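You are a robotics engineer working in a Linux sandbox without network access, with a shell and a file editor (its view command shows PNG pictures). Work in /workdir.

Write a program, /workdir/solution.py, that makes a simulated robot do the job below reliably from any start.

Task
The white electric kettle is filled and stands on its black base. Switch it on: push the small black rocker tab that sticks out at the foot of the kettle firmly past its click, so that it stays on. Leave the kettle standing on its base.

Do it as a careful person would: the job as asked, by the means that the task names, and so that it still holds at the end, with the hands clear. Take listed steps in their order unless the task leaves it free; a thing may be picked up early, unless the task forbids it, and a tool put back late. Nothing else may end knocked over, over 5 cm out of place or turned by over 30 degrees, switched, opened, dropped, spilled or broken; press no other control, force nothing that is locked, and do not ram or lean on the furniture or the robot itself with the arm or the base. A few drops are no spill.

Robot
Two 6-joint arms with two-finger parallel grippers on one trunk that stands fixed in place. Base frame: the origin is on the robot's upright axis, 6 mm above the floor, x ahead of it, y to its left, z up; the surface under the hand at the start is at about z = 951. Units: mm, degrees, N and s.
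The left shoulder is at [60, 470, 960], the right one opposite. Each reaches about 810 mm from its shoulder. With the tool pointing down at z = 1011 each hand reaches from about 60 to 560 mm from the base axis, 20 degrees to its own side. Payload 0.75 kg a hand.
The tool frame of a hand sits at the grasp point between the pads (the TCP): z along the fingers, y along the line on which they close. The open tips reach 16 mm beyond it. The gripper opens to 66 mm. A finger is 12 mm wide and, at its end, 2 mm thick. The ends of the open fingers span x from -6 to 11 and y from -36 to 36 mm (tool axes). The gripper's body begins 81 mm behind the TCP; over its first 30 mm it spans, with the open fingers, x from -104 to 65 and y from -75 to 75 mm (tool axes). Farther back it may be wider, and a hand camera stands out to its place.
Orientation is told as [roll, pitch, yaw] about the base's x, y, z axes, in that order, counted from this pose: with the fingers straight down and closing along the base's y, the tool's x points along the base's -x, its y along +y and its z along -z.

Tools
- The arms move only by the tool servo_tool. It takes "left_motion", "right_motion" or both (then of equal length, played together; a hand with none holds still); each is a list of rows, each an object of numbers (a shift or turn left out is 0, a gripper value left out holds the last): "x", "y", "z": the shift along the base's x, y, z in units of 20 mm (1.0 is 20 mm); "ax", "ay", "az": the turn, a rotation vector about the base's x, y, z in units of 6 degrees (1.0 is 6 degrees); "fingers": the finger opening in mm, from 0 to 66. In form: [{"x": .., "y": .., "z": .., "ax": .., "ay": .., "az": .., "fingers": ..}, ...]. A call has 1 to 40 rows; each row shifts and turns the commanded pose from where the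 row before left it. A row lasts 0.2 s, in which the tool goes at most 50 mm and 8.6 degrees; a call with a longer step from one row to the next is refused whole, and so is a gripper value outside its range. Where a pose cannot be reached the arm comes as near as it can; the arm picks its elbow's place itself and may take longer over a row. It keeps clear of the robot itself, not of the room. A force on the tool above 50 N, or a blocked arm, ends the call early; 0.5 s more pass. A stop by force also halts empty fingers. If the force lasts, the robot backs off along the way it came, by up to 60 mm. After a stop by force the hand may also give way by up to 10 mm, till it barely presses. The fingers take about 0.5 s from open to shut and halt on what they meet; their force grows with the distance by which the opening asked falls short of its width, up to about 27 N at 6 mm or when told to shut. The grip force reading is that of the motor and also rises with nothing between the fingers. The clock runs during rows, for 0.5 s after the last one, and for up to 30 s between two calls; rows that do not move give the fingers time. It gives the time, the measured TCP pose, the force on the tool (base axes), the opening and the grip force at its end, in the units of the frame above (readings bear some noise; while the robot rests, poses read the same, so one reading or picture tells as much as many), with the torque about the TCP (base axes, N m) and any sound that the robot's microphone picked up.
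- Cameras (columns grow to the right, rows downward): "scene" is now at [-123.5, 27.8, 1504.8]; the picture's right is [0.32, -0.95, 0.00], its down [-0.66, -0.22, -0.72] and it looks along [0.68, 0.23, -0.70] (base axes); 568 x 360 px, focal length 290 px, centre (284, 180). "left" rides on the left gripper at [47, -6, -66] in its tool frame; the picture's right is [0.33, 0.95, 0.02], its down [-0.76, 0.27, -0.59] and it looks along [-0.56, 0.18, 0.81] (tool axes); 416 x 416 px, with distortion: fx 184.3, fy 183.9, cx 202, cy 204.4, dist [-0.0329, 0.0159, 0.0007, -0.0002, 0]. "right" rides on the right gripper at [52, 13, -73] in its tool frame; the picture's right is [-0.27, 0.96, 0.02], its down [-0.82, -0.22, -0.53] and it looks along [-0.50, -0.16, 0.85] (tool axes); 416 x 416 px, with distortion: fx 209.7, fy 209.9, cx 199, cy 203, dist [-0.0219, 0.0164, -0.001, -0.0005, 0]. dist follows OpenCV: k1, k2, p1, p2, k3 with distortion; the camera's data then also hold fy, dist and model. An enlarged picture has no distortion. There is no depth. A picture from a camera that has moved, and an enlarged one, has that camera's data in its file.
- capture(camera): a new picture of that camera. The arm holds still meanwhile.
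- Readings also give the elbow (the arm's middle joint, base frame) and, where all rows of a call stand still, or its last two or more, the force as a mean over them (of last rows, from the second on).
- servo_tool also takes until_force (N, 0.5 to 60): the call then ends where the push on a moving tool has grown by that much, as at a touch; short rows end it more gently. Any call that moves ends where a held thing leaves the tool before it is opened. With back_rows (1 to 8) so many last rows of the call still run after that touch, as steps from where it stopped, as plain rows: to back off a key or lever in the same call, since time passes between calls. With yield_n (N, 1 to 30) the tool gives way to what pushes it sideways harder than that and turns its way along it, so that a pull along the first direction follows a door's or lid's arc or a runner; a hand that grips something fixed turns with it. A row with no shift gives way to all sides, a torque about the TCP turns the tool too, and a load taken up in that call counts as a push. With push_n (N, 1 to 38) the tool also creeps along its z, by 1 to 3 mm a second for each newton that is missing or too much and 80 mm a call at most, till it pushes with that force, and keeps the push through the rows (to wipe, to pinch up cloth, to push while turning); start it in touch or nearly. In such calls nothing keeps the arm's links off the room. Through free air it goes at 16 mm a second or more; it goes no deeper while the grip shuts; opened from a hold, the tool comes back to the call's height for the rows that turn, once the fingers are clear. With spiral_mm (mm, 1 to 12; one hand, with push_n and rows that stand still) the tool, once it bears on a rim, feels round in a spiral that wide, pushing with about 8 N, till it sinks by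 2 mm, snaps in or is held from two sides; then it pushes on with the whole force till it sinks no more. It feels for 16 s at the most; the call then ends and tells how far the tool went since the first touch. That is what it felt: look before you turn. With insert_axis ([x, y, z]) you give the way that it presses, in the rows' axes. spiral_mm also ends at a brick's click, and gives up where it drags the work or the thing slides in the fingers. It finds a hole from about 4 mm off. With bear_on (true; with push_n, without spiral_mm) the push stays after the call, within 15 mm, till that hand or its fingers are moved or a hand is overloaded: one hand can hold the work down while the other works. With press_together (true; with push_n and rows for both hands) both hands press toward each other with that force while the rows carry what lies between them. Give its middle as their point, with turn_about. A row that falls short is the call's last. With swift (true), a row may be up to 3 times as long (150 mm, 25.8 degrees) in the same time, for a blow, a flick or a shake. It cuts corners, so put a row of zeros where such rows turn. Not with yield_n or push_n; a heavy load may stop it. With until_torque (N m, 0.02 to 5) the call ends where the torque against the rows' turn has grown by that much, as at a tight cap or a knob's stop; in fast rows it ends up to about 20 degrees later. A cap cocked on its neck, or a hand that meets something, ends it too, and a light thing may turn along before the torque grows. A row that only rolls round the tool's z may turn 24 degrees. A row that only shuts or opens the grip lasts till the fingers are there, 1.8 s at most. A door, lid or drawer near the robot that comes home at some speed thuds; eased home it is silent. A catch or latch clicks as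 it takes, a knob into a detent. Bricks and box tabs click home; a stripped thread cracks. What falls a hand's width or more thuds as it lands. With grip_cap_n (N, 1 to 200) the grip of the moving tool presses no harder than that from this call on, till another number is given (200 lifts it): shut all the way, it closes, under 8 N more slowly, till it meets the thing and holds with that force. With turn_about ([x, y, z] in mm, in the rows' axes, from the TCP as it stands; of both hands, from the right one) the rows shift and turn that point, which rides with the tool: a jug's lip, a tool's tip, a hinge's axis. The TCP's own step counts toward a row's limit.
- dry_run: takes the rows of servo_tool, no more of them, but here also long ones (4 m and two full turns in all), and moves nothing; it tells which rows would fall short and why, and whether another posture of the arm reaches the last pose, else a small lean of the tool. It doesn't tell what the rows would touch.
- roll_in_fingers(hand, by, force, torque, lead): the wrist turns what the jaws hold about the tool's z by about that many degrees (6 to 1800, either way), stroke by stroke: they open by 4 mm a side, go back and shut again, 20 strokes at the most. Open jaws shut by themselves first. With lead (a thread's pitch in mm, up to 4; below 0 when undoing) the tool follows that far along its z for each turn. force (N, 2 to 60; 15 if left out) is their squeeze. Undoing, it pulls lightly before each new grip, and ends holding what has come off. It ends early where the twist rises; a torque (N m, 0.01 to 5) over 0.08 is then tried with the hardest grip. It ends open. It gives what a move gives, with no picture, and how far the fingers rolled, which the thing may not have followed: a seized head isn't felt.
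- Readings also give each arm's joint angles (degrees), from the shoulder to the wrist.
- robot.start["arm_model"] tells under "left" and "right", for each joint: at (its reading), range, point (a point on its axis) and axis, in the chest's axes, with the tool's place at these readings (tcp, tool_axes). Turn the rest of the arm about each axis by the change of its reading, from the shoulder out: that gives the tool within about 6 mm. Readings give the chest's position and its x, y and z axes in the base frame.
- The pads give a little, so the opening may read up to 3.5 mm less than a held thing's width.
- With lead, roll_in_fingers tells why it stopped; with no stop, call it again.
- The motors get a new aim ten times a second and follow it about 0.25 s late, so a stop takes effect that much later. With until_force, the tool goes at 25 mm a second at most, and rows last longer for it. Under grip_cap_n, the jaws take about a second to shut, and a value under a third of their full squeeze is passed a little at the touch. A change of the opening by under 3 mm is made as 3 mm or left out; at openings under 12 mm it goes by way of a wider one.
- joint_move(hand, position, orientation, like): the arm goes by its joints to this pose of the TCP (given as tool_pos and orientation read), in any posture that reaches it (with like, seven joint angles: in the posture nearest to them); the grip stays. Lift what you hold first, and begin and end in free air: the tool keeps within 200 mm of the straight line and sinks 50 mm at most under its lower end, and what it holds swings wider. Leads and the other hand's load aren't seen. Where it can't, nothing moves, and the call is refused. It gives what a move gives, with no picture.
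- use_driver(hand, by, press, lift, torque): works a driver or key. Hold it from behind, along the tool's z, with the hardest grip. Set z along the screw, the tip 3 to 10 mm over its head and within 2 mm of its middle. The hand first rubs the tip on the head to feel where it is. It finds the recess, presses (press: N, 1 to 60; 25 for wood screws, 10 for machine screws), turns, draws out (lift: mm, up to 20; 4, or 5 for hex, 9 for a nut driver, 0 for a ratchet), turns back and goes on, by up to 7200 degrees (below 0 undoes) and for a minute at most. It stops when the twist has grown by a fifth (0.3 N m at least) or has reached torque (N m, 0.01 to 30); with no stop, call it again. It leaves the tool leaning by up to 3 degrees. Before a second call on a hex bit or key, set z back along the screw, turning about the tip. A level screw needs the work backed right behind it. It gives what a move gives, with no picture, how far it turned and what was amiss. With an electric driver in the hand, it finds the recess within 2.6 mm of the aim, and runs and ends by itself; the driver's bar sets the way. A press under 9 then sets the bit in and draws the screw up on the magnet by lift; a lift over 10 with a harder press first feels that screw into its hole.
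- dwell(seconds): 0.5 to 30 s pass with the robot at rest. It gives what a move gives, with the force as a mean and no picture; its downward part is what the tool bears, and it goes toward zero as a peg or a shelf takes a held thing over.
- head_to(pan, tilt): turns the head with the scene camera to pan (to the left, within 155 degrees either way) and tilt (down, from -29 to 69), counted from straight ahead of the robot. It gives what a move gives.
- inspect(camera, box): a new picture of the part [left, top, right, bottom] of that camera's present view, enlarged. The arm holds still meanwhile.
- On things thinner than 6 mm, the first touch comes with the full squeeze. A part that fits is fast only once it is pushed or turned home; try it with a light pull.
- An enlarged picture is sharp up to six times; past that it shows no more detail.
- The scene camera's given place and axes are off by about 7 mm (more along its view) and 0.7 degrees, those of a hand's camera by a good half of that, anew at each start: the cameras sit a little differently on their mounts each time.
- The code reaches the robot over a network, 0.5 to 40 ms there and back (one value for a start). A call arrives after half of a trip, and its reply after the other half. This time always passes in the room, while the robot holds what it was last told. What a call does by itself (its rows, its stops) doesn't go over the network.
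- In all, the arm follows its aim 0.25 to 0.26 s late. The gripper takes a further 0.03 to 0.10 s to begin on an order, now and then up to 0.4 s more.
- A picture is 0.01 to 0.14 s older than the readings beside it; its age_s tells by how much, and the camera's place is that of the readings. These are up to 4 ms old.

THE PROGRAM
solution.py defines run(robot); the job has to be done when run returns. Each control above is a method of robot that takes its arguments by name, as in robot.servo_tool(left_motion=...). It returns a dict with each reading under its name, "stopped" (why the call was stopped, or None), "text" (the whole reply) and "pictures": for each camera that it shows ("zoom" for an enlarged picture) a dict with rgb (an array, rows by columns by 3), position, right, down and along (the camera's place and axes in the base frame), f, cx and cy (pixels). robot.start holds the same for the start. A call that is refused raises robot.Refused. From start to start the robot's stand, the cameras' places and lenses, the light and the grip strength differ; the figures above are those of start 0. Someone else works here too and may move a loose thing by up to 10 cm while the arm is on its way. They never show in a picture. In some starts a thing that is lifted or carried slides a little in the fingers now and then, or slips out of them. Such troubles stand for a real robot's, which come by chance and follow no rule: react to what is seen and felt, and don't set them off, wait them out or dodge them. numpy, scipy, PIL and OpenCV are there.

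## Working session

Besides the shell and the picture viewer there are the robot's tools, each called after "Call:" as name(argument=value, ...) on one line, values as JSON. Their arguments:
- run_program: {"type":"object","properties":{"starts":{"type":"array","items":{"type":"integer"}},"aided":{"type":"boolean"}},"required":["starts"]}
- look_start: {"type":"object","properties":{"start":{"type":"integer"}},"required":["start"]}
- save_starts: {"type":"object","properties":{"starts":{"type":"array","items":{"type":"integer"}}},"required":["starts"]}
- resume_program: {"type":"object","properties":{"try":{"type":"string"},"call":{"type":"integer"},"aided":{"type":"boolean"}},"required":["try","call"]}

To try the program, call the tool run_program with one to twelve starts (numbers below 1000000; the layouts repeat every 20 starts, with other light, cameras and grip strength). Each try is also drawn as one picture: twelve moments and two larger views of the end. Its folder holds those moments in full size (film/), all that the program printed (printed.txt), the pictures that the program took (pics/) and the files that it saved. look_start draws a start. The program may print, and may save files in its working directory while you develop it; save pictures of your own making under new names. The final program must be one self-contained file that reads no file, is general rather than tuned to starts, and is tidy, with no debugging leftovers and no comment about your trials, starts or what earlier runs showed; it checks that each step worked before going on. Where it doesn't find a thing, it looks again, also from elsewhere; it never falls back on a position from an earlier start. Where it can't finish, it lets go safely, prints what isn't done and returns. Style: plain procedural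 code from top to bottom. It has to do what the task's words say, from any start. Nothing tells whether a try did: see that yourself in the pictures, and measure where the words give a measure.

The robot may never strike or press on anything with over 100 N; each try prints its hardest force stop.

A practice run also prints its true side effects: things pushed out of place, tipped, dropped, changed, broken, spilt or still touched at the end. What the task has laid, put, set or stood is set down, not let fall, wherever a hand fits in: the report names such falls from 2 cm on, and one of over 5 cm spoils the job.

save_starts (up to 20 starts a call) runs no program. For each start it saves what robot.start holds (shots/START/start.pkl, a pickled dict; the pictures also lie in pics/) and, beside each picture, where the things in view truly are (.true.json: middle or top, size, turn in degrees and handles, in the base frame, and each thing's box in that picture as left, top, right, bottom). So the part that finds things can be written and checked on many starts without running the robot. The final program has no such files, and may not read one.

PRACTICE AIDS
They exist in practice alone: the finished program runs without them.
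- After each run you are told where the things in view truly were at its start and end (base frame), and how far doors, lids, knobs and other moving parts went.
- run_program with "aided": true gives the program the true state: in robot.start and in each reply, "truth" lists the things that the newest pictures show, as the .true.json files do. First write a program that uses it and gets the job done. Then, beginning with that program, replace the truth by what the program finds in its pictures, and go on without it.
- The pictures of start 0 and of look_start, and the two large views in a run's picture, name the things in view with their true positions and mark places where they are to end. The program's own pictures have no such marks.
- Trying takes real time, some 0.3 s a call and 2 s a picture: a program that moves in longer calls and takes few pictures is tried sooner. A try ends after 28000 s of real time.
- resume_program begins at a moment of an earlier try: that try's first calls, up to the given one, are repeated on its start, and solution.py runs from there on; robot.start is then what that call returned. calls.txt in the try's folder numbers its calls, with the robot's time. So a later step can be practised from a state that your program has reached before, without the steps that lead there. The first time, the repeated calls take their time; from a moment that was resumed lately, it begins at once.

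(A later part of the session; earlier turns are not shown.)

```bash
cd /workdir && cat dev/main.py && cat dev/shim.py
```

```text
"""Switch the electric kettle on by pressing down the tab at its foot.

An edge model of the kettle is fitted in the head camera's picture, and then in the
pictures of one hand as it comes closer. The shut fingertips are steered over the tab,
press it down past its click and withdraw. The lamp in the tab tells that it stayed on.

Lengths are in mm and angles in degrees. A pose is a pair (position, axes as columns).
"""
import cv2
import numpy as np
from numpy.lib.stride_tricks import sliding_window_view
from scipy.spatial.transform import Rotation

UP = np.array([0.0, 0.0, 1.0])
FINGERS_DOWN = np.diag([-1.0, 1.0, -1.0])
SIDES = {"left": 1, "right": -1}

# The kettle's frame: origin under the middle of the base, x out along the tab, z up.
# These are the measures of a kettle of size 1; its true size is found by the cameras.
BASE_RADIUS, BASE_HEIGHT = 90.0, 19.5
FOOT_RADIUS, FOOT_HEIGHT = 78.8, 31.0
LID_RADIUS, LID_HEIGHT = 58.9, 210.5
GAUGE_ANGLE = -42.0
GAUGE = np.array([[76.8, -12.3, 48.9], [76.8, 12.3, 48.9], [65, 12.3, 158.9], [65, -12.3, 158.9]])
HANDLE_ANGLE, HANDLE_RADIUS = 60.0, 11.0
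HANDLE = np.array([[80, 0, 51.5], [128.1, 0, 64], [120, 0, 197.7], [68, 0, 192]])
HANDLE_BENDS = (28.4, 36.0)
TAB_INNER, TAB_OUTER, TAB_HEIGHT, TAB_ROUNDING = 94.8, 125.6, 35.6, 3.2
TAB_HALF_WIDTH, STEM_HALF_WIDTH = 13.4, 5.1
PRESS_POINT = np.array([112.0, 0.0, TAB_HEIGHT + TAB_ROUNDING])
LAMP_POINT = np.array([110.0, 0.0, 30.0])

# The tool's frame: the lowest corner of the shut, leaning fingers, and one finger's
# shape with y counted from its pad.
FINGERTIP = np.array([8.7, 0.0, 16.0])
FINGER_EDGE = np.array([[-14, 3.5, -20], [-1.1, 0, 16], [8.7, 0, 16], [8.7, 2, 16],
                        [13.4, 14.8, -10]])
FINGER_SECTIONS = [(16, -1, 9, 2), (-12, -12, 14, 16), (-22, -15, 20, 34), (-55, -27, 25, 45)]
OPEN, SHUT = 66, 0

# Stations of the fingertip on its way in: (behind, above) the press point.
FAR, MIDDLE, NEAR = (200, 150), (85, 75), (25, 42)
HOVER = 20.0
AIM_TOLERANCE = 3.0
SHOULDER_SLACK = 30.0
MIN_MATCH = 0.6


# ---------------------------------------------------------------- geometry

def unit(vectors):
    return vectors / np.linalg.norm(vectors, axis=-1, keepdims=True)


def rotation(vector):
    return Rotation.from_rotvec(vector, degrees=True).as_matrix()


def rotation_vector(matrix):
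    return Rotation.from_matrix(matrix).as_rotvec(degrees=True)


def azimuth(vector):
    return np.degrees(np.arctan2(vector[1], vector[0]))


def level(vector):
    return vector * [1, 1, 0]


def project(picture, points):
    """Pixels at which the picture shows points of the base frame."""
    axes = np.array([picture["right"], picture["down"], picture["along"]])
    local = (points - picture["position"]) @ axes.T
    depth = np.maximum(local[..., 2], 1.0)
    x, y = local[..., 0] / depth, local[..., 1] / depth
    k1, k2, p1, p2, k3 = picture.get("dist", np.zeros(5))
    r2 = np.minimum(x * x + y * y, 3.0)
    gain = 1 + r2 * (k1 + r2 * (k2 + r2 * k3))
    u = x * gain + 2 * p1 * x * y + p2 * (r2 + 2 * x * x)
    v = y * gain + 2 * p2 * x * y + p1 * (r2 + 2 * y * y)
    return np.stack([picture["cx"] + picture["f"] * u,
                     picture["cy"] + picture.get("fy", picture["f"]) * v], axis=-1)


def ray(picture, pixel):
    x, y = (pixel - np.array([picture["cx"], picture["cy"]])) / picture["f"]
    return unit(picture["along"] + x * picture["right"] + y * picture["down"])


def eye_in(picture, pose):
    """The camera's place in the frame of a thing with this pose."""
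    return (picture["position"] - pose[0]) @ pose[1]


# ---------------------------------------------------------------- edge models
# An outline is an array of (point, tangent) pairs. Seen from the camera, the darker
# side of the edge lies to the left of the tangent.

def line(start, end, count):
    start, end = np.array(start, float), np.array(end, float)
    share = (np.arange(count)[:, None] + 0.7) / (count + 0.4)
    return np.stack([start + share * (end - start), np.tile(unit(end - start), (count, 1))], 1)


def arc(radius, height, first, last, count):
    angle = np.radians(np.linspace(first, last, count))
    outward = np.stack([np.cos(angle), np.sin(angle), np.zeros(count)], axis=1)
    tangents = np.sign(last - first) * np.cross(UP, outward)
    return np.stack([radius * outward + height * UP, tangents], axis=1)


def rod(axis, radius, eye):
    """One flank of a round rod along the given axis, as seen from the eye."""
    points, tangents = axis[:, 0], axis[:, 1]
    return np.stack([points + radius * unit(np.cross(tangents, eye - points)), tangents], axis=1)


def sight_at_height(outline, eye, height):
    """Where the lines of sight through an outline's points cross a level plane."""
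    points = outline[:, 0]
    rise = np.maximum(eye[2] - points[:, 2], 1.0)
    return (points + (eye - points) * ((height - points[:, 2]) / rise)[:, None])[:, :2]


def handle_outline(eye):
    way = unit(np.diff(HANDLE, axis=0))
    lower, upper = HANDLE_BENDS
    parts = [line(HANDLE[0], HANDLE[1] - lower * way[0], 3),
             line(HANDLE[1] + lower * way[1], HANDLE[2] - upper * way[1], 9),
             line(HANDLE[2] + upper * way[2], HANDLE[3], 4)]
    t = np.linspace(0.1, 0.9, 5)[:, None]
    for i, bend in enumerate(HANDLE_BENDS):
        points = HANDLE[i + 1] + bend * (way[i + 1] * t ** 2 - way[i] * (1 - t) ** 2)
        parts.append(np.stack([points, unit(way[i] * (1 - t) + way[i + 1] * t)], axis=1))
    axis = np.vstack(parts) @ rotation(HANDLE_ANGLE * UP).T
    return rod(np.vstack([axis, axis * [[1], [-1]]]), HANDLE_RADIUS, eye)


def body_outline(eye):
    """Base, black foot, lid, water gauge and handle, less what the tab hides."""
    facing, distance = azimuth(eye), max(np.hypot(*eye[:2]), TAB_OUTER)
    base, foot, lid = np.degrees(np.arccos(
        np.array([BASE_RADIUS, FOOT_RADIUS, LID_RADIUS]) / distance))
    left, right = arc(BASE_RADIUS, 2, facing - base, facing + base, 2)[:, 0]
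    wall = (BASE_HEIGHT - 4) * UP
    gauge = GAUGE @ rotation(GAUGE_ANGLE * UP).T
    outline = np.vstack([
        arc(BASE_RADIUS, 0, facing - base + 6, facing + base - 6, 40),
        line(right, right + wall, 5),
        line(left + wall, left, 5),
        arc(BASE_RADIUS, BASE_HEIGHT, facing + base + 3, facing + base + 23, 4),
        arc(BASE_RADIUS, BASE_HEIGHT, facing - base - 23, facing - base - 3, 4),
        arc(FOOT_RADIUS, FOOT_HEIGHT, facing + foot - 9, facing - foot + 9, 44),
        arc(LID_RADIUS, LID_HEIGHT, max(facing - lid + 12, -70), facing + lid - 12, 22),
        *[line(gauge[i - 1], gauge[i], count) for i, count in enumerate((16, 5, 16, 5))],
        handle_outline(eye)])
    x, y = sight_at_height(outline, eye, TAB_HEIGHT).T
    half_width = np.where(x > TAB_INNER - 12, TAB_HALF_WIDTH, STEM_HALF_WIDTH) + 3
    hidden = ((outline[:, 0, 2] < TAB_HEIGHT) & (np.abs(y) < half_width)
              & (x > FOOT_RADIUS - 9) & (x < TAB_OUTER + 10))
    return outline[~hidden]


def tab_outline(eye):
    """The tab and its stem, which look lighter than the foot and the base behind them."""
    root, stem = FOOT_RADIUS + 1, STEM_HALF_WIDTH - TAB_ROUNDING
    inner, outer = TAB_INNER + TAB_ROUNDING, TAB_OUTER - TAB_ROUNDING
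    side, neck = TAB_HALF_WIDTH - TAB_ROUNDING, STEM_HALF_WIDTH + 1.5
    edges = [((root + 8, stem), (root, stem), 3), ((root, -stem), (root + 8, -stem), 3),
             ((inner, -neck), (inner, -side), 2), ((inner, -side), (outer, -side), 6),
             ((outer, -side), (outer, side), 6), ((outer, side), (inner, side), 6),
             ((inner, side), (inner, neck), 2)]
    axis = np.vstack([line((*a, TAB_HEIGHT), (*b, TAB_HEIGHT), count) for a, b, count in edges])
    joint = np.array([FOOT_RADIUS - 0.7, STEM_HALF_WIDTH - 1, TAB_HEIGHT + TAB_ROUNDING])
    outline = np.vstack([rod(axis, TAB_ROUNDING, eye), line(joint, joint * [1, -1, 1], 4)])
    at_foot, at_rim, at_ground = (np.hypot(*sight_at_height(outline, eye, height).T)
                                  for height in (FOOT_HEIGHT, BASE_HEIGHT, 0))
    outline[(at_foot > FOOT_RADIUS) & (np.minimum(at_rim, at_ground) < BASE_RADIUS), 1] *= -1
    return outline


def kettle_outline(eye):
    return np.vstack([body_outline(eye), tab_outline(eye)])


def fingers_outline(_eye):
    """The ends of the two open fingers."""
    corners = FINGER_EDGE + [0, OPEN / 2, 0]
    finger = np.vstack([line(corners[i + 1], corners[i], count)
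                        for i, count in enumerate((12, 6, 1, 12))])
    return np.vstack([finger, finger * [[1, -1, 1], [-1, 1, -1]]])


# ---------------------------------------------------------------- fitting to pictures

def brightness(picture, blur):
    return cv2.GaussianBlur(np.sqrt(picture["rgb"].astype(np.float32).mean(axis=2)), (0, 0), blur)


def visible_edges(picture, model, pose):
    """The model's points that are in sight, their pixels and their dark-to-light normals."""
    outline = model(eye_in(picture, pose))
    placed = outline @ pose[1].T
    pixels = project(picture, pose[0] + placed[:, 0])
    normals = unit(project(picture, pose[0] + placed.sum(axis=1)) - pixels)[:, ::-1] * [-1, 1]
    limit = np.array(picture["rgb"].shape[1::-1]) - 4
    seen = ((pixels > 3) & (pixels < limit)).all(axis=1)
    if "covered" in picture:
        columns, rows = np.clip(pixels, 0, limit).astype(int).T
        seen &= picture["covered"][rows, columns] == 0
    return outline[seen, 0], pixels[seen], normals[seen]


def nearest_edges(image, pixels, normals, reach):
    """How far along each normal the picture has an edge, and how strong (0: none)."""
    steps = np.arange(-reach - 1, reach + 1.1, 0.5)
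    grid = (pixels[:, None] + steps[:, None] * normals[:, None]).astype(np.float32)
    profile = cv2.remap(image, grid, None, cv2.INTER_LINEAR, borderMode=cv2.BORDER_REPLICATE)
    slope = profile[:, 2:] - profile[:, :-2]
    before, here, after, steps = slope[:, :-2], slope[:, 1:-1], slope[:, 2:], steps[2:-2]
    peaks = np.where((here > before) & (here >= after) & (here > 0.12), here, 0)
    best = np.arange(len(pixels)), np.argmax(peaks * np.exp(-1.5 * (steps / reach) ** 2), axis=1)
    fine = 0.25 * (before - after)[best] / np.minimum((before - 2 * here + after)[best], -1e-6)
    return np.where(peaks[best] > 0, steps[best[1]] + fine, 0), peaks[best]


def search(picture, model, guesses, radius, blur):
    """Slide each guessed pose over the picture; give the shifted poses, the best first."""
    image = brightness(picture, blur)
    slopes = np.array(np.gradient(image)[::-1])
    slopes /= np.hypot(*slopes) + 0.4 / blur
    padded = np.pad(slopes, ((0, 0), (radius, radius), (radius, radius)))
    windows = sliding_window_view(padded, (2 * radius + 1,) * 2, axis=(1, 2))
    found = []
    for pose in guesses:
        _, pixels, normals = visible_edges(picture, model, pose)
        if len(pixels) < 40:
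            continue
        columns, rows = np.round(pixels).astype(int).T
        scores = np.einsum("cn,cnyx->yx", normals.T.astype(np.float32), windows[:, rows, columns])
        shift = np.array(np.unravel_index(scores.argmax(), scores.shape))[::-1] - radius
        middle = pixels.mean(axis=0)
        turn = rotation(np.degrees(np.cross(ray(picture, middle), ray(picture, middle + shift))))
        position = picture["position"] + turn @ (pose[0] - picture["position"])
        found.append((scores.max() / np.sqrt(len(pixels)), (position, turn @ pose[1])))
    return [pose for _, pose in sorted(found, key=lambda item: -item[0])]


def refine(picture, model, pose, expected_axes, leeway, reach):
    """Pull a pose onto the picture's edges, with axes within about leeway of those expected."""
    image = brightness(picture, 0.7)
    for span in np.round(np.geomspace(reach, 2, 12)):
        points, pixels, normals = visible_edges(picture, model, pose)
        if len(points) < 20:
            break
        offsets, strengths = nearest_edges(image, pixels, normals, span)
        weights = np.minimum(strengths, 1) / (1 + (3 * offsets / span) ** 2)
        arms = points @ pose[1].T
        nudges = [*np.eye(3), *[np.radians(np.cross(axis, arms)) for axis in np.eye(3)]]
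        moved = np.array([project(picture, pose[0] + arms + 0.1 * nudge) for nudge in nudges])
        jacobian = ((moved - pixels) * normals).sum(axis=2) / 0.1
        stiffness = np.repeat([1e-3, leeway ** -2], 3)
        pull = np.r_[0, 0, 0, rotation_vector(expected_axes @ pose[1].T)]
        step = np.linalg.solve((jacobian * weights) @ jacobian.T + np.diag(stiffness),
                               (jacobian * weights) @ offsets + stiffness * pull)
        pose = pose[0] + step[:3], rotation(step[3:]) @ pose[1]
    return pose


def match(picture, model, pose):
    """The share of the model's visible points that lie on an edge of the picture."""
    _, pixels, normals = visible_edges(picture, model, pose)
    if len(pixels) < 15:
        return 0.0
    offsets, strengths = nearest_edges(brightness(picture, 0.7), pixels, normals, 3)
    return float(np.mean((strengths > 0) & (np.abs(offsets) < 1.3)))


def best_fit(picture, model, poses, expected_axes, leeway, reach):
    """The pose that matches best once refined, or None where none matches well."""
    poses = [refine(picture, model, pose, expected_axes, leeway, reach) for pose in poses]
    matches = [match(picture, model, pose) for pose in poses]
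    return poses[np.argmax(matches)] if max(matches, default=0) >= MIN_MATCH else None


def lamp_is_lit(picture, pose):
    """Whether the tab shows a bright spot with a blue glow round it."""
    lamp = pose[0] + pose[1] @ LAMP_POINT
    radius = 9 * picture["f"] / np.linalg.norm(lamp - picture["position"])
    column, row = project(picture, lamp)
    rows, columns = np.indices(picture["rgb"].shape[:2])
    red, _, blue = picture["rgb"][np.hypot(columns - column, rows - row) < radius].astype(float).T
    glow = (blue > 1.3 * red + 15).sum()
    return bool(len(blue) and blue.max() > 150 and glow > 0.08 * len(blue))


# ---------------------------------------------------------------- the head camera

def upright(axes):
    return rotation(azimuth(axes[:, 0]) * UP)


def turned_guesses(picture, position, step):
    """Upright poses at one position, in all turns that leave the tab in sight."""
    facing = azimuth(picture["position"] - position)
    return [(position, rotation((facing + turn) * UP)) for turn in range(-80, 81, step)]


def likely_places(picture):
    """Up to three places within the arms' reach that look most like the kettle."""
    height, width = picture["rgb"].shape[:2]
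    guesses = []
    for row in range(24, height, 48):
        for column in range(24, width, 48):
            for distance in np.geomspace(720, 1250, 7):
                x, y, z = place = picture["position"] + distance * ray(picture, (column, row))
                if 350 < x < 950 and abs(y) < 450 and 720 < z < 1150:
                    guesses += turned_guesses(picture, place, 20)
< truncated lines 321-382 >
...el["point"][3], model["point"][5], model["tcp"]])
    return {"hand": hand, "shoulder": chain[0] + start["chest position"],
            "links": np.linalg.norm(np.diff(chain, axis=0), axis=1),
            "pose": read_pose(start, hand), "aim": read_pose(start, hand), "trail": np.zeros(3),
            "opening": start[hand + "_gripper_width"], "mount": np.zeros(3), "skew": np.eye(3)}


def play(robot, arm, rows):
    reply = robot.servo_tool(**{arm["hand"] + "_motion": rows})
    arm["pose"] = read_pose(reply, arm["hand"])
    arm["opening"] = reply[arm["hand"] + "_gripper_width"]
    return reply


def set_fingers(robot, arm, opening):
    for _ in range(2):
        if abs(arm["opening"] - opening) > 2:
            play(robot, arm, [{"fingers": opening}] * 3)
    return abs(arm["opening"] - opening) <= 2


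def move(robot, arm, position, axes, step):
    """Take the commanded pose straight to the given one, by at most step a row."""
    shift, turn = position - arm["aim"][0], rotation_vector(axes @ arm["aim"][1].T)
    count = min(40, int(max(np.linalg.norm(shift) / step, np.linalg.norm(turn) / 5)) + 1)
    row = dict(zip(("x", "y", "z", "ax", "ay", "az"), (np.r_[shift / 20, turn / 6] / count).tolist()))
    reply = play(robot, arm, ([row] * count + [{}])[:40])
    arm["aim"] = arm["pose"] if reply["stopped"] else (position, axes)
    return reply


def advance(robot, arm, tip, axes, step):
    """Reach forward with the fingertip to a point; say whether the arm got there.
    While the joints keep their direction, the tool trails its aim by a steady amount."""
    position = tip - axes @ FINGERTIP
    reply = move(robot, arm, position + arm["trail"], axes, step)
    arm["trail"] = arm["aim"][0] - arm["pose"][0]
    return not reply["stopped"] and np.linalg.norm(arm["pose"][0] - position) < 1.5 * SHOULDER_SLACK


def shoulder_axis(arm, pose):
    wrist = pose[0] - arm["links"][2] * pose[1][:, 2]
    return unit(np.cross(UP, wrist - arm["shoulder"]))


def lower(robot, arm, distance, step):
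    """Lower the tool (below 0: raise it) by the shoulder alone, so that the slack of the
    other joints doesn't send it sideways."""
    position, axes = arm["aim"]
    lever = position - arm["shoulder"]
    turn = rotation(np.degrees(distance / np.hypot(*lever[:2])) * shoulder_axis(arm, arm["aim"]))
    return move(robot, arm, arm["shoulder"] + turn @ lever, turn @ axes, step)


def draw_back(robot, arm, distance):
    """Lift the hand clear of the tab, then draw it back the way it points."""
    lower(robot, arm, -(SHOULDER_SLACK + 25), 10)
    position, axes = arm["aim"]
    move(robot, arm, position + distance * (0.5 * UP - unit(level(axes[:, 2]))), axes, 20)


def park(robot, arm):
    """Put the hand up at its own side, out of the head's view."""
    position = np.array([260.0, 330.0 * SIDES[arm["hand"]], 1190.0])
    return not move(robot, arm, position, FINGERS_DOWN, 30)["stopped"]


def choose_lean(arm, kettle):
    """The tool's axes for the press, and how awkward they are (over 100: hardly in reach).
    The hand leans so that its body clears both the kettle and the counter."""
    upper, fore, hand = arm["links"]
    tip = press_point(kettle) + HOVER * UP
    options = []
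    for lean in range(44, 57, 2):
        for swing in range(-50, 21, 5):
            heading = azimuth(-kettle["axes"][:, 0]) + swing
            axes = arm["skew"] @ rotation(heading * UP) @ rotation([0, -lean, 0]) @ FINGERS_DOWN
            wrist = tip - axes @ FINGERTIP - hand * axes[:, 2] - arm["shoulder"]
            reach = np.linalg.norm(wrist)
            dip = np.arccos(min(1, (reach ** 2 + fore ** 2 - upper ** 2) / (2 * reach * fore)))
            forearm = rotation(np.degrees(dip) * unit(np.cross(UP, wrist))) @ unit(wrist)
            wrist_bend = np.degrees(np.arccos(min(1, forearm @ axes[:, 2])))
            cost = (((lean - 48) / 2) ** 2 + (swing / 7) ** 2 + max(0, 12 - wrist_bend) ** 2 / 2
                    + max(0, reach + 35 - upper - fore) ** 2 / 8)
            options.append((cost, axes))
    return min(options, key=lambda option: option[0])


def station(kettle, axes, behind, above):
    return press_point(kettle) - behind * unit(level(axes[:, 2])) + above * UP


# ---------------------------------------------------------------- the hand's camera

def calibrate_camera(robot, arm):
    """Correct the camera's place on the hand by where it sees the open fingertips."""
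    picture = robot.capture(camera=arm["hand"])["pictures"][arm["hand"]]
    position, axes = arm["pose"]
    guesses = [(position + depth * picture["along"], axes) for depth in range(-18, 19, 2)]
    poses = search(picture, fingers_outline, guesses, 32, 1.5)[:4]
    pose = best_fit(picture, fingers_outline, poses, axes, 0.2, 5)
    if pose is None:
        return False
    arm["mount"] = (position + axes @ FINGERTIP - pose[0] - pose[1] @ FINGERTIP) @ axes
    return True


def hand_picture(robot, arm):
    """A picture with the camera's place corrected and a mask of what the fingers cover."""
    picture = dict(robot.capture(camera=arm["hand"])["pictures"][arm["hand"]])
    position, axes = arm["pose"]
    picture["position"] = picture["position"] + axes @ arm["mount"]
    covered = np.zeros(picture["rgb"].shape[:2], np.uint8)
    for side in (1, -1):
        for pair in zip(FINGER_SECTIONS, FINGER_SECTIONS[1:]):
            corners = [(x, side * (y + arm["opening"] / 2), z)
                       for z, back, front, width in pair for x in (back, front) for y in (0, width)]
            pixels = np.clip(project(picture, position + corners @ axes.T), -5000, 5000)
            cv2.fillConvexPoly(covered, cv2.convexHull(pixels.astype(np.int32)), 1)
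    picture["covered"] = cv2.dilate(covered, np.ones((9, 9), np.uint8))
    return picture


def expected_pose(picture, arm, kettle, place, size):
    """The pose of the model in which this hand's camera should see such a kettle."""
    offset = arm["skew"] @ (place - picture["position"]) / size
    return picture["position"] + offset, arm["skew"] @ kettle["axes"]


def true_camera(picture, arm):
    """The camera's place, with the error of the wrist's reading undone about the fingertip."""
    return fingertip(arm) + (picture["position"] - fingertip(arm)) @ arm["skew"]


def fingertip(arm):
    return arm["pose"][0] + arm["pose"][1] @ FINGERTIP


def measure_kettle(robot, arm, kettle):
    """Get the kettle's size and place from the head's view and a first one of the hand."""
    picture = hand_picture(robot, arm)
    guesses = []
    for size in np.arange(0.82, 1.19, 0.02):
        position, axes = expected_pose(picture, arm, kettle, place_for_size(kettle, size), size)
        sight = unit(position - picture["position"])
        guesses += [(position, rotation(roll * sight) @ axes) for roll in (-7, -3.5, 0, 3.5, 7)]
    poses = search(picture, kettle_outline, guesses, 55, 1.5)[:4]
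    pose = best_fit(picture, kettle_outline, poses, kettle["axes"], 4.0, 5)
    if pose is None:
        return False
    arm["skew"] = pose[1] @ kettle["axes"].T
    baseline = kettle["head"] - true_camera(picture, arm)
    seen = kettle["axes"] @ (kettle["head_eye"] - eye_in(picture, pose))
    size = baseline @ seen / (seen @ seen)
    if np.linalg.norm(baseline - size * seen) > 35 or not 0.8 < size < 1.2:
        return False
    kettle["size"] = size
    kettle["place"] = true_camera(picture, arm) - size * kettle["axes"] @ eye_in(picture, pose)
    return True


def track_kettle(robot, arm, kettle):
    """Bring the kettle's place up to date; False where it or its tab isn't seen there."""
    for _ in range(2):
        picture = hand_picture(robot, arm)
        position, axes = expected_pose(picture, arm, kettle, kettle["place"], kettle["size"])
        guesses = [(position + share * (position - picture["position"]), axes)
                   for share in np.linspace(-0.08, 0.08, 5)]
        poses = search(picture, kettle_outline, guesses, 25, 1.5)[:2] + [(position, axes)]
        pose = best_fit(picture, kettle_outline, poses, axes, 0.7, 5)
        if pose is not None and match(picture, tab_outline, pose) > 0.35:
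            arm["skew"] = pose[1] @ kettle["axes"].T
            sight = kettle["size"] * kettle["axes"] @ eye_in(picture, pose)
            kettle["place"] = true_camera(picture, arm) - sight
            return True
    return False


# ---------------------------------------------------------------- the job

def hover_point(arm, kettle, height):
    """The point at this height from which the shoulder lowers the fingertip onto the tab."""
    target = press_point(kettle)
    way = np.cross(shoulder_axis(arm, arm["pose"]), target + height / 2 * UP - arm["shoulder"])
    return target + height * way / way[2]


def line_up(robot, arm, kettle, axes):
    """From the near station, bring the shut fingertips right over the tab."""
    if not advance(robot, arm, hover_point(arm, kettle, HOVER), axes, 6):
        return False
    for correction in range(6):
        if not track_kettle(robot, arm, kettle):
            return False
        height = (fingertip(arm) - press_point(kettle))[2]
        miss = hover_point(arm, kettle, height) - fingertip(arm)
        outward = np.cross(shoulder_axis(arm, arm["pose"]), UP)
        beyond = max(0, -miss @ outward)
        shift = miss + beyond * outward
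        if beyond > AIM_TOLERANCE + 1:
            # Drawing in a little would let the hand sink through the shoulder's slack.
            draw_back(robot, arm, 2 * NEAR[0])
            arrived = (advance(robot, arm, station(kettle, axes, *NEAR), axes, 8)
                       and advance(robot, arm, hover_point(arm, kettle, HOVER), axes, 6))
        elif np.linalg.norm(shift) > AIM_TOLERANCE + correction / 2:
            arrived = advance(robot, arm, arm["pose"][0] + axes @ FINGERTIP + shift, axes, 3)
        else:
            return True
        if not arrived:
            return False
    return False


def press_tab(robot, arm, kettle, force_limit):
    """Push the tab down in small steps till it clicks, and a little farther."""
    top = press_point(kettle)[2]
    reply = lower(robot, arm, max(fingertip(arm)[2] - top - 6, 0), 4)
    free_force = reply[arm["hand"] + "_contact_force"][2]
    clicked, pushed = "click" in reply["text"], 0.0
    while not clicked and pushed < 20 + 2 * force_limit:
        force = reply[arm["hand"] + "_contact_force"][2] - free_force
        if reply["stopped"] or force > force_limit or fingertip(arm)[2] < top - 16:
            break
        reply = lower(robot, arm, 2.5, 2)
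        clicked, pushed = "click" in reply["text"], pushed + 2.5
    if clicked:
        lower(robot, arm, 4, 2)
    lower(robot, arm, -pushed, 8)
    return clicked


def try_with(robot, arm, kettle, force_limit):
    """One go at the tab, which ends with the hand in free air. Gives what went amiss, or None."""
    if not set_fingers(robot, arm, OPEN):
        return "the fingers did not open"
    calibrated = calibrate_camera(robot, arm)
    _, axes = choose_lean(arm, kettle)
    if not advance(robot, arm, station(kettle, axes, *FAR), axes, 30):
        return "the arm was held up on its way"
    if not (calibrated or calibrate_camera(robot, arm)):
        return "the hand's camera did not see the fingertips"
    if not measure_kettle(robot, arm, kettle):
        return "the kettle is not where the head saw it"
    awkwardness, axes = choose_lean(arm, kettle)
    if awkwardness > 130:
        return "the tab is out of this arm's reach"

    amiss = None
    for behind, above in (MIDDLE, NEAR):
        if not advance(robot, arm, station(kettle, axes, behind, above), axes, 12):
            amiss = "the arm was held up on its way"
        elif not track_kettle(robot, arm, kettle):
            amiss = "the hand's camera lost sight of the tab"
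        if amiss:
            break
    else:
        if not set_fingers(robot, arm, SHUT):
            amiss = "the fingers did not shut"
        elif not line_up(robot, arm, kettle, axes):
            amiss = "the fingertips could not be brought over the tab"
        elif not press_tab(robot, arm, kettle, force_limit):
            amiss = "no click was heard"
    draw_back(robot, arm, 140)
    return amiss


def run(robot):
    arms = [describe_arm(robot.start, hand) for hand in SIDES]
    for arm in arms:
        if abs(arm["pose"][0][1]) < 300:
            park(robot, arm)

    size = 1.0
    kettle = find_kettle(robot)
    for force_limit in (12, 15, 18, 24, 32):
        if kettle is None or kettle["lit"]:
            break
        kettle.update(size=size, place=place_for_size(kettle, size))
        arm = min(arms, key=lambda candidate: choose_lean(candidate, kettle)[0])
        amiss = try_with(robot, arm, kettle, force_limit)
        if amiss:
            print(f"With the {arm['hand']} hand, {amiss}; looking again.")
        park(robot, arm)
        size = kettle["size"]
        kettle = find_kettle(robot)

    if kettle is None:
        print("Not done: the kettle is not seen standing on its base.")
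    elif kettle["lit"]:
        print("The kettle is on: its lamp is lit and it stands on its base.")
    else:
        print("Not done: the kettle's lamp is not lit.")


# ---- practice logging
import pickle as _pk
np.set_printoptions(precision=1, suppress=True, linewidth=200)
_L=[]; _P=[]; _K={}
def _log(*a): _L.append(' '.join(str(x) for x in a))
_bf=best_fit
def best_fit(picture, model, poses, *a):
    p=_bf(picture, model, poses, *a)
    q=p if p is not None else (refine(picture,model,poses[0],*a) if poses else None)
    if q is not None:
        _P.append((picture,model.__name__,q))
        _log('   fit',len(_P)-1,model.__name__,p is not None,'match %.2f'%match(picture,model,q),*(['tab %.2f'%match(picture,tab_outline,q),'lit',lamp_is_lit(picture,q)] if model is kettle_outline else []))
    return p
def _rel(arm):
    k=_K.get('k')
    return (fingertip(arm)-press_point(k))@k['axes'] if k and 'place' in k else ''
_pl=play
def play(robot, arm, rows):
    r=_pl(robot, arm, rows); h=arm['hand']
    ex=[l for l in r['text'].split('\n') if not l.startswith(('left','right','chest','head','t:'))]
    tr=[x['now'] for x in r.get('truth',[]) if x['name']=='kettle switch']
    _log('mv',h[0],r['t'],'rel',_rel(arm),'F',r[h+'_contact_force'],'q',np.array(r[h+'_joint angles'])[[0,1,3,4,5]],r['stopped'] or '',*ex,*tr)
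    return r
def _wrap(f):
    def g(robot,arm,kettle,*a):
        _K['k']=kettle; old=press_point(kettle)
        r=f(robot,arm,kettle,*a)
        _log(' ',f.__name__,r,'size %.3f'%kettle['size'],'pp',press_point(kettle),'d',press_point(kettle)-old,'rel',_rel(arm),'skew',rotation_vector(arm['skew']))
        return r
    return g
measure_kettle=_wrap(measure_kettle); track_kettle=_wrap(track_kettle); press_tab=_wrap(press_tab)
_run=run
def run(robot):
    try: _run(robot)
    finally:
        open('log.txt','w').write('\n'.join(_L)+'\n'); _pk.dump(_P,open('fits.pkl','wb'))
```

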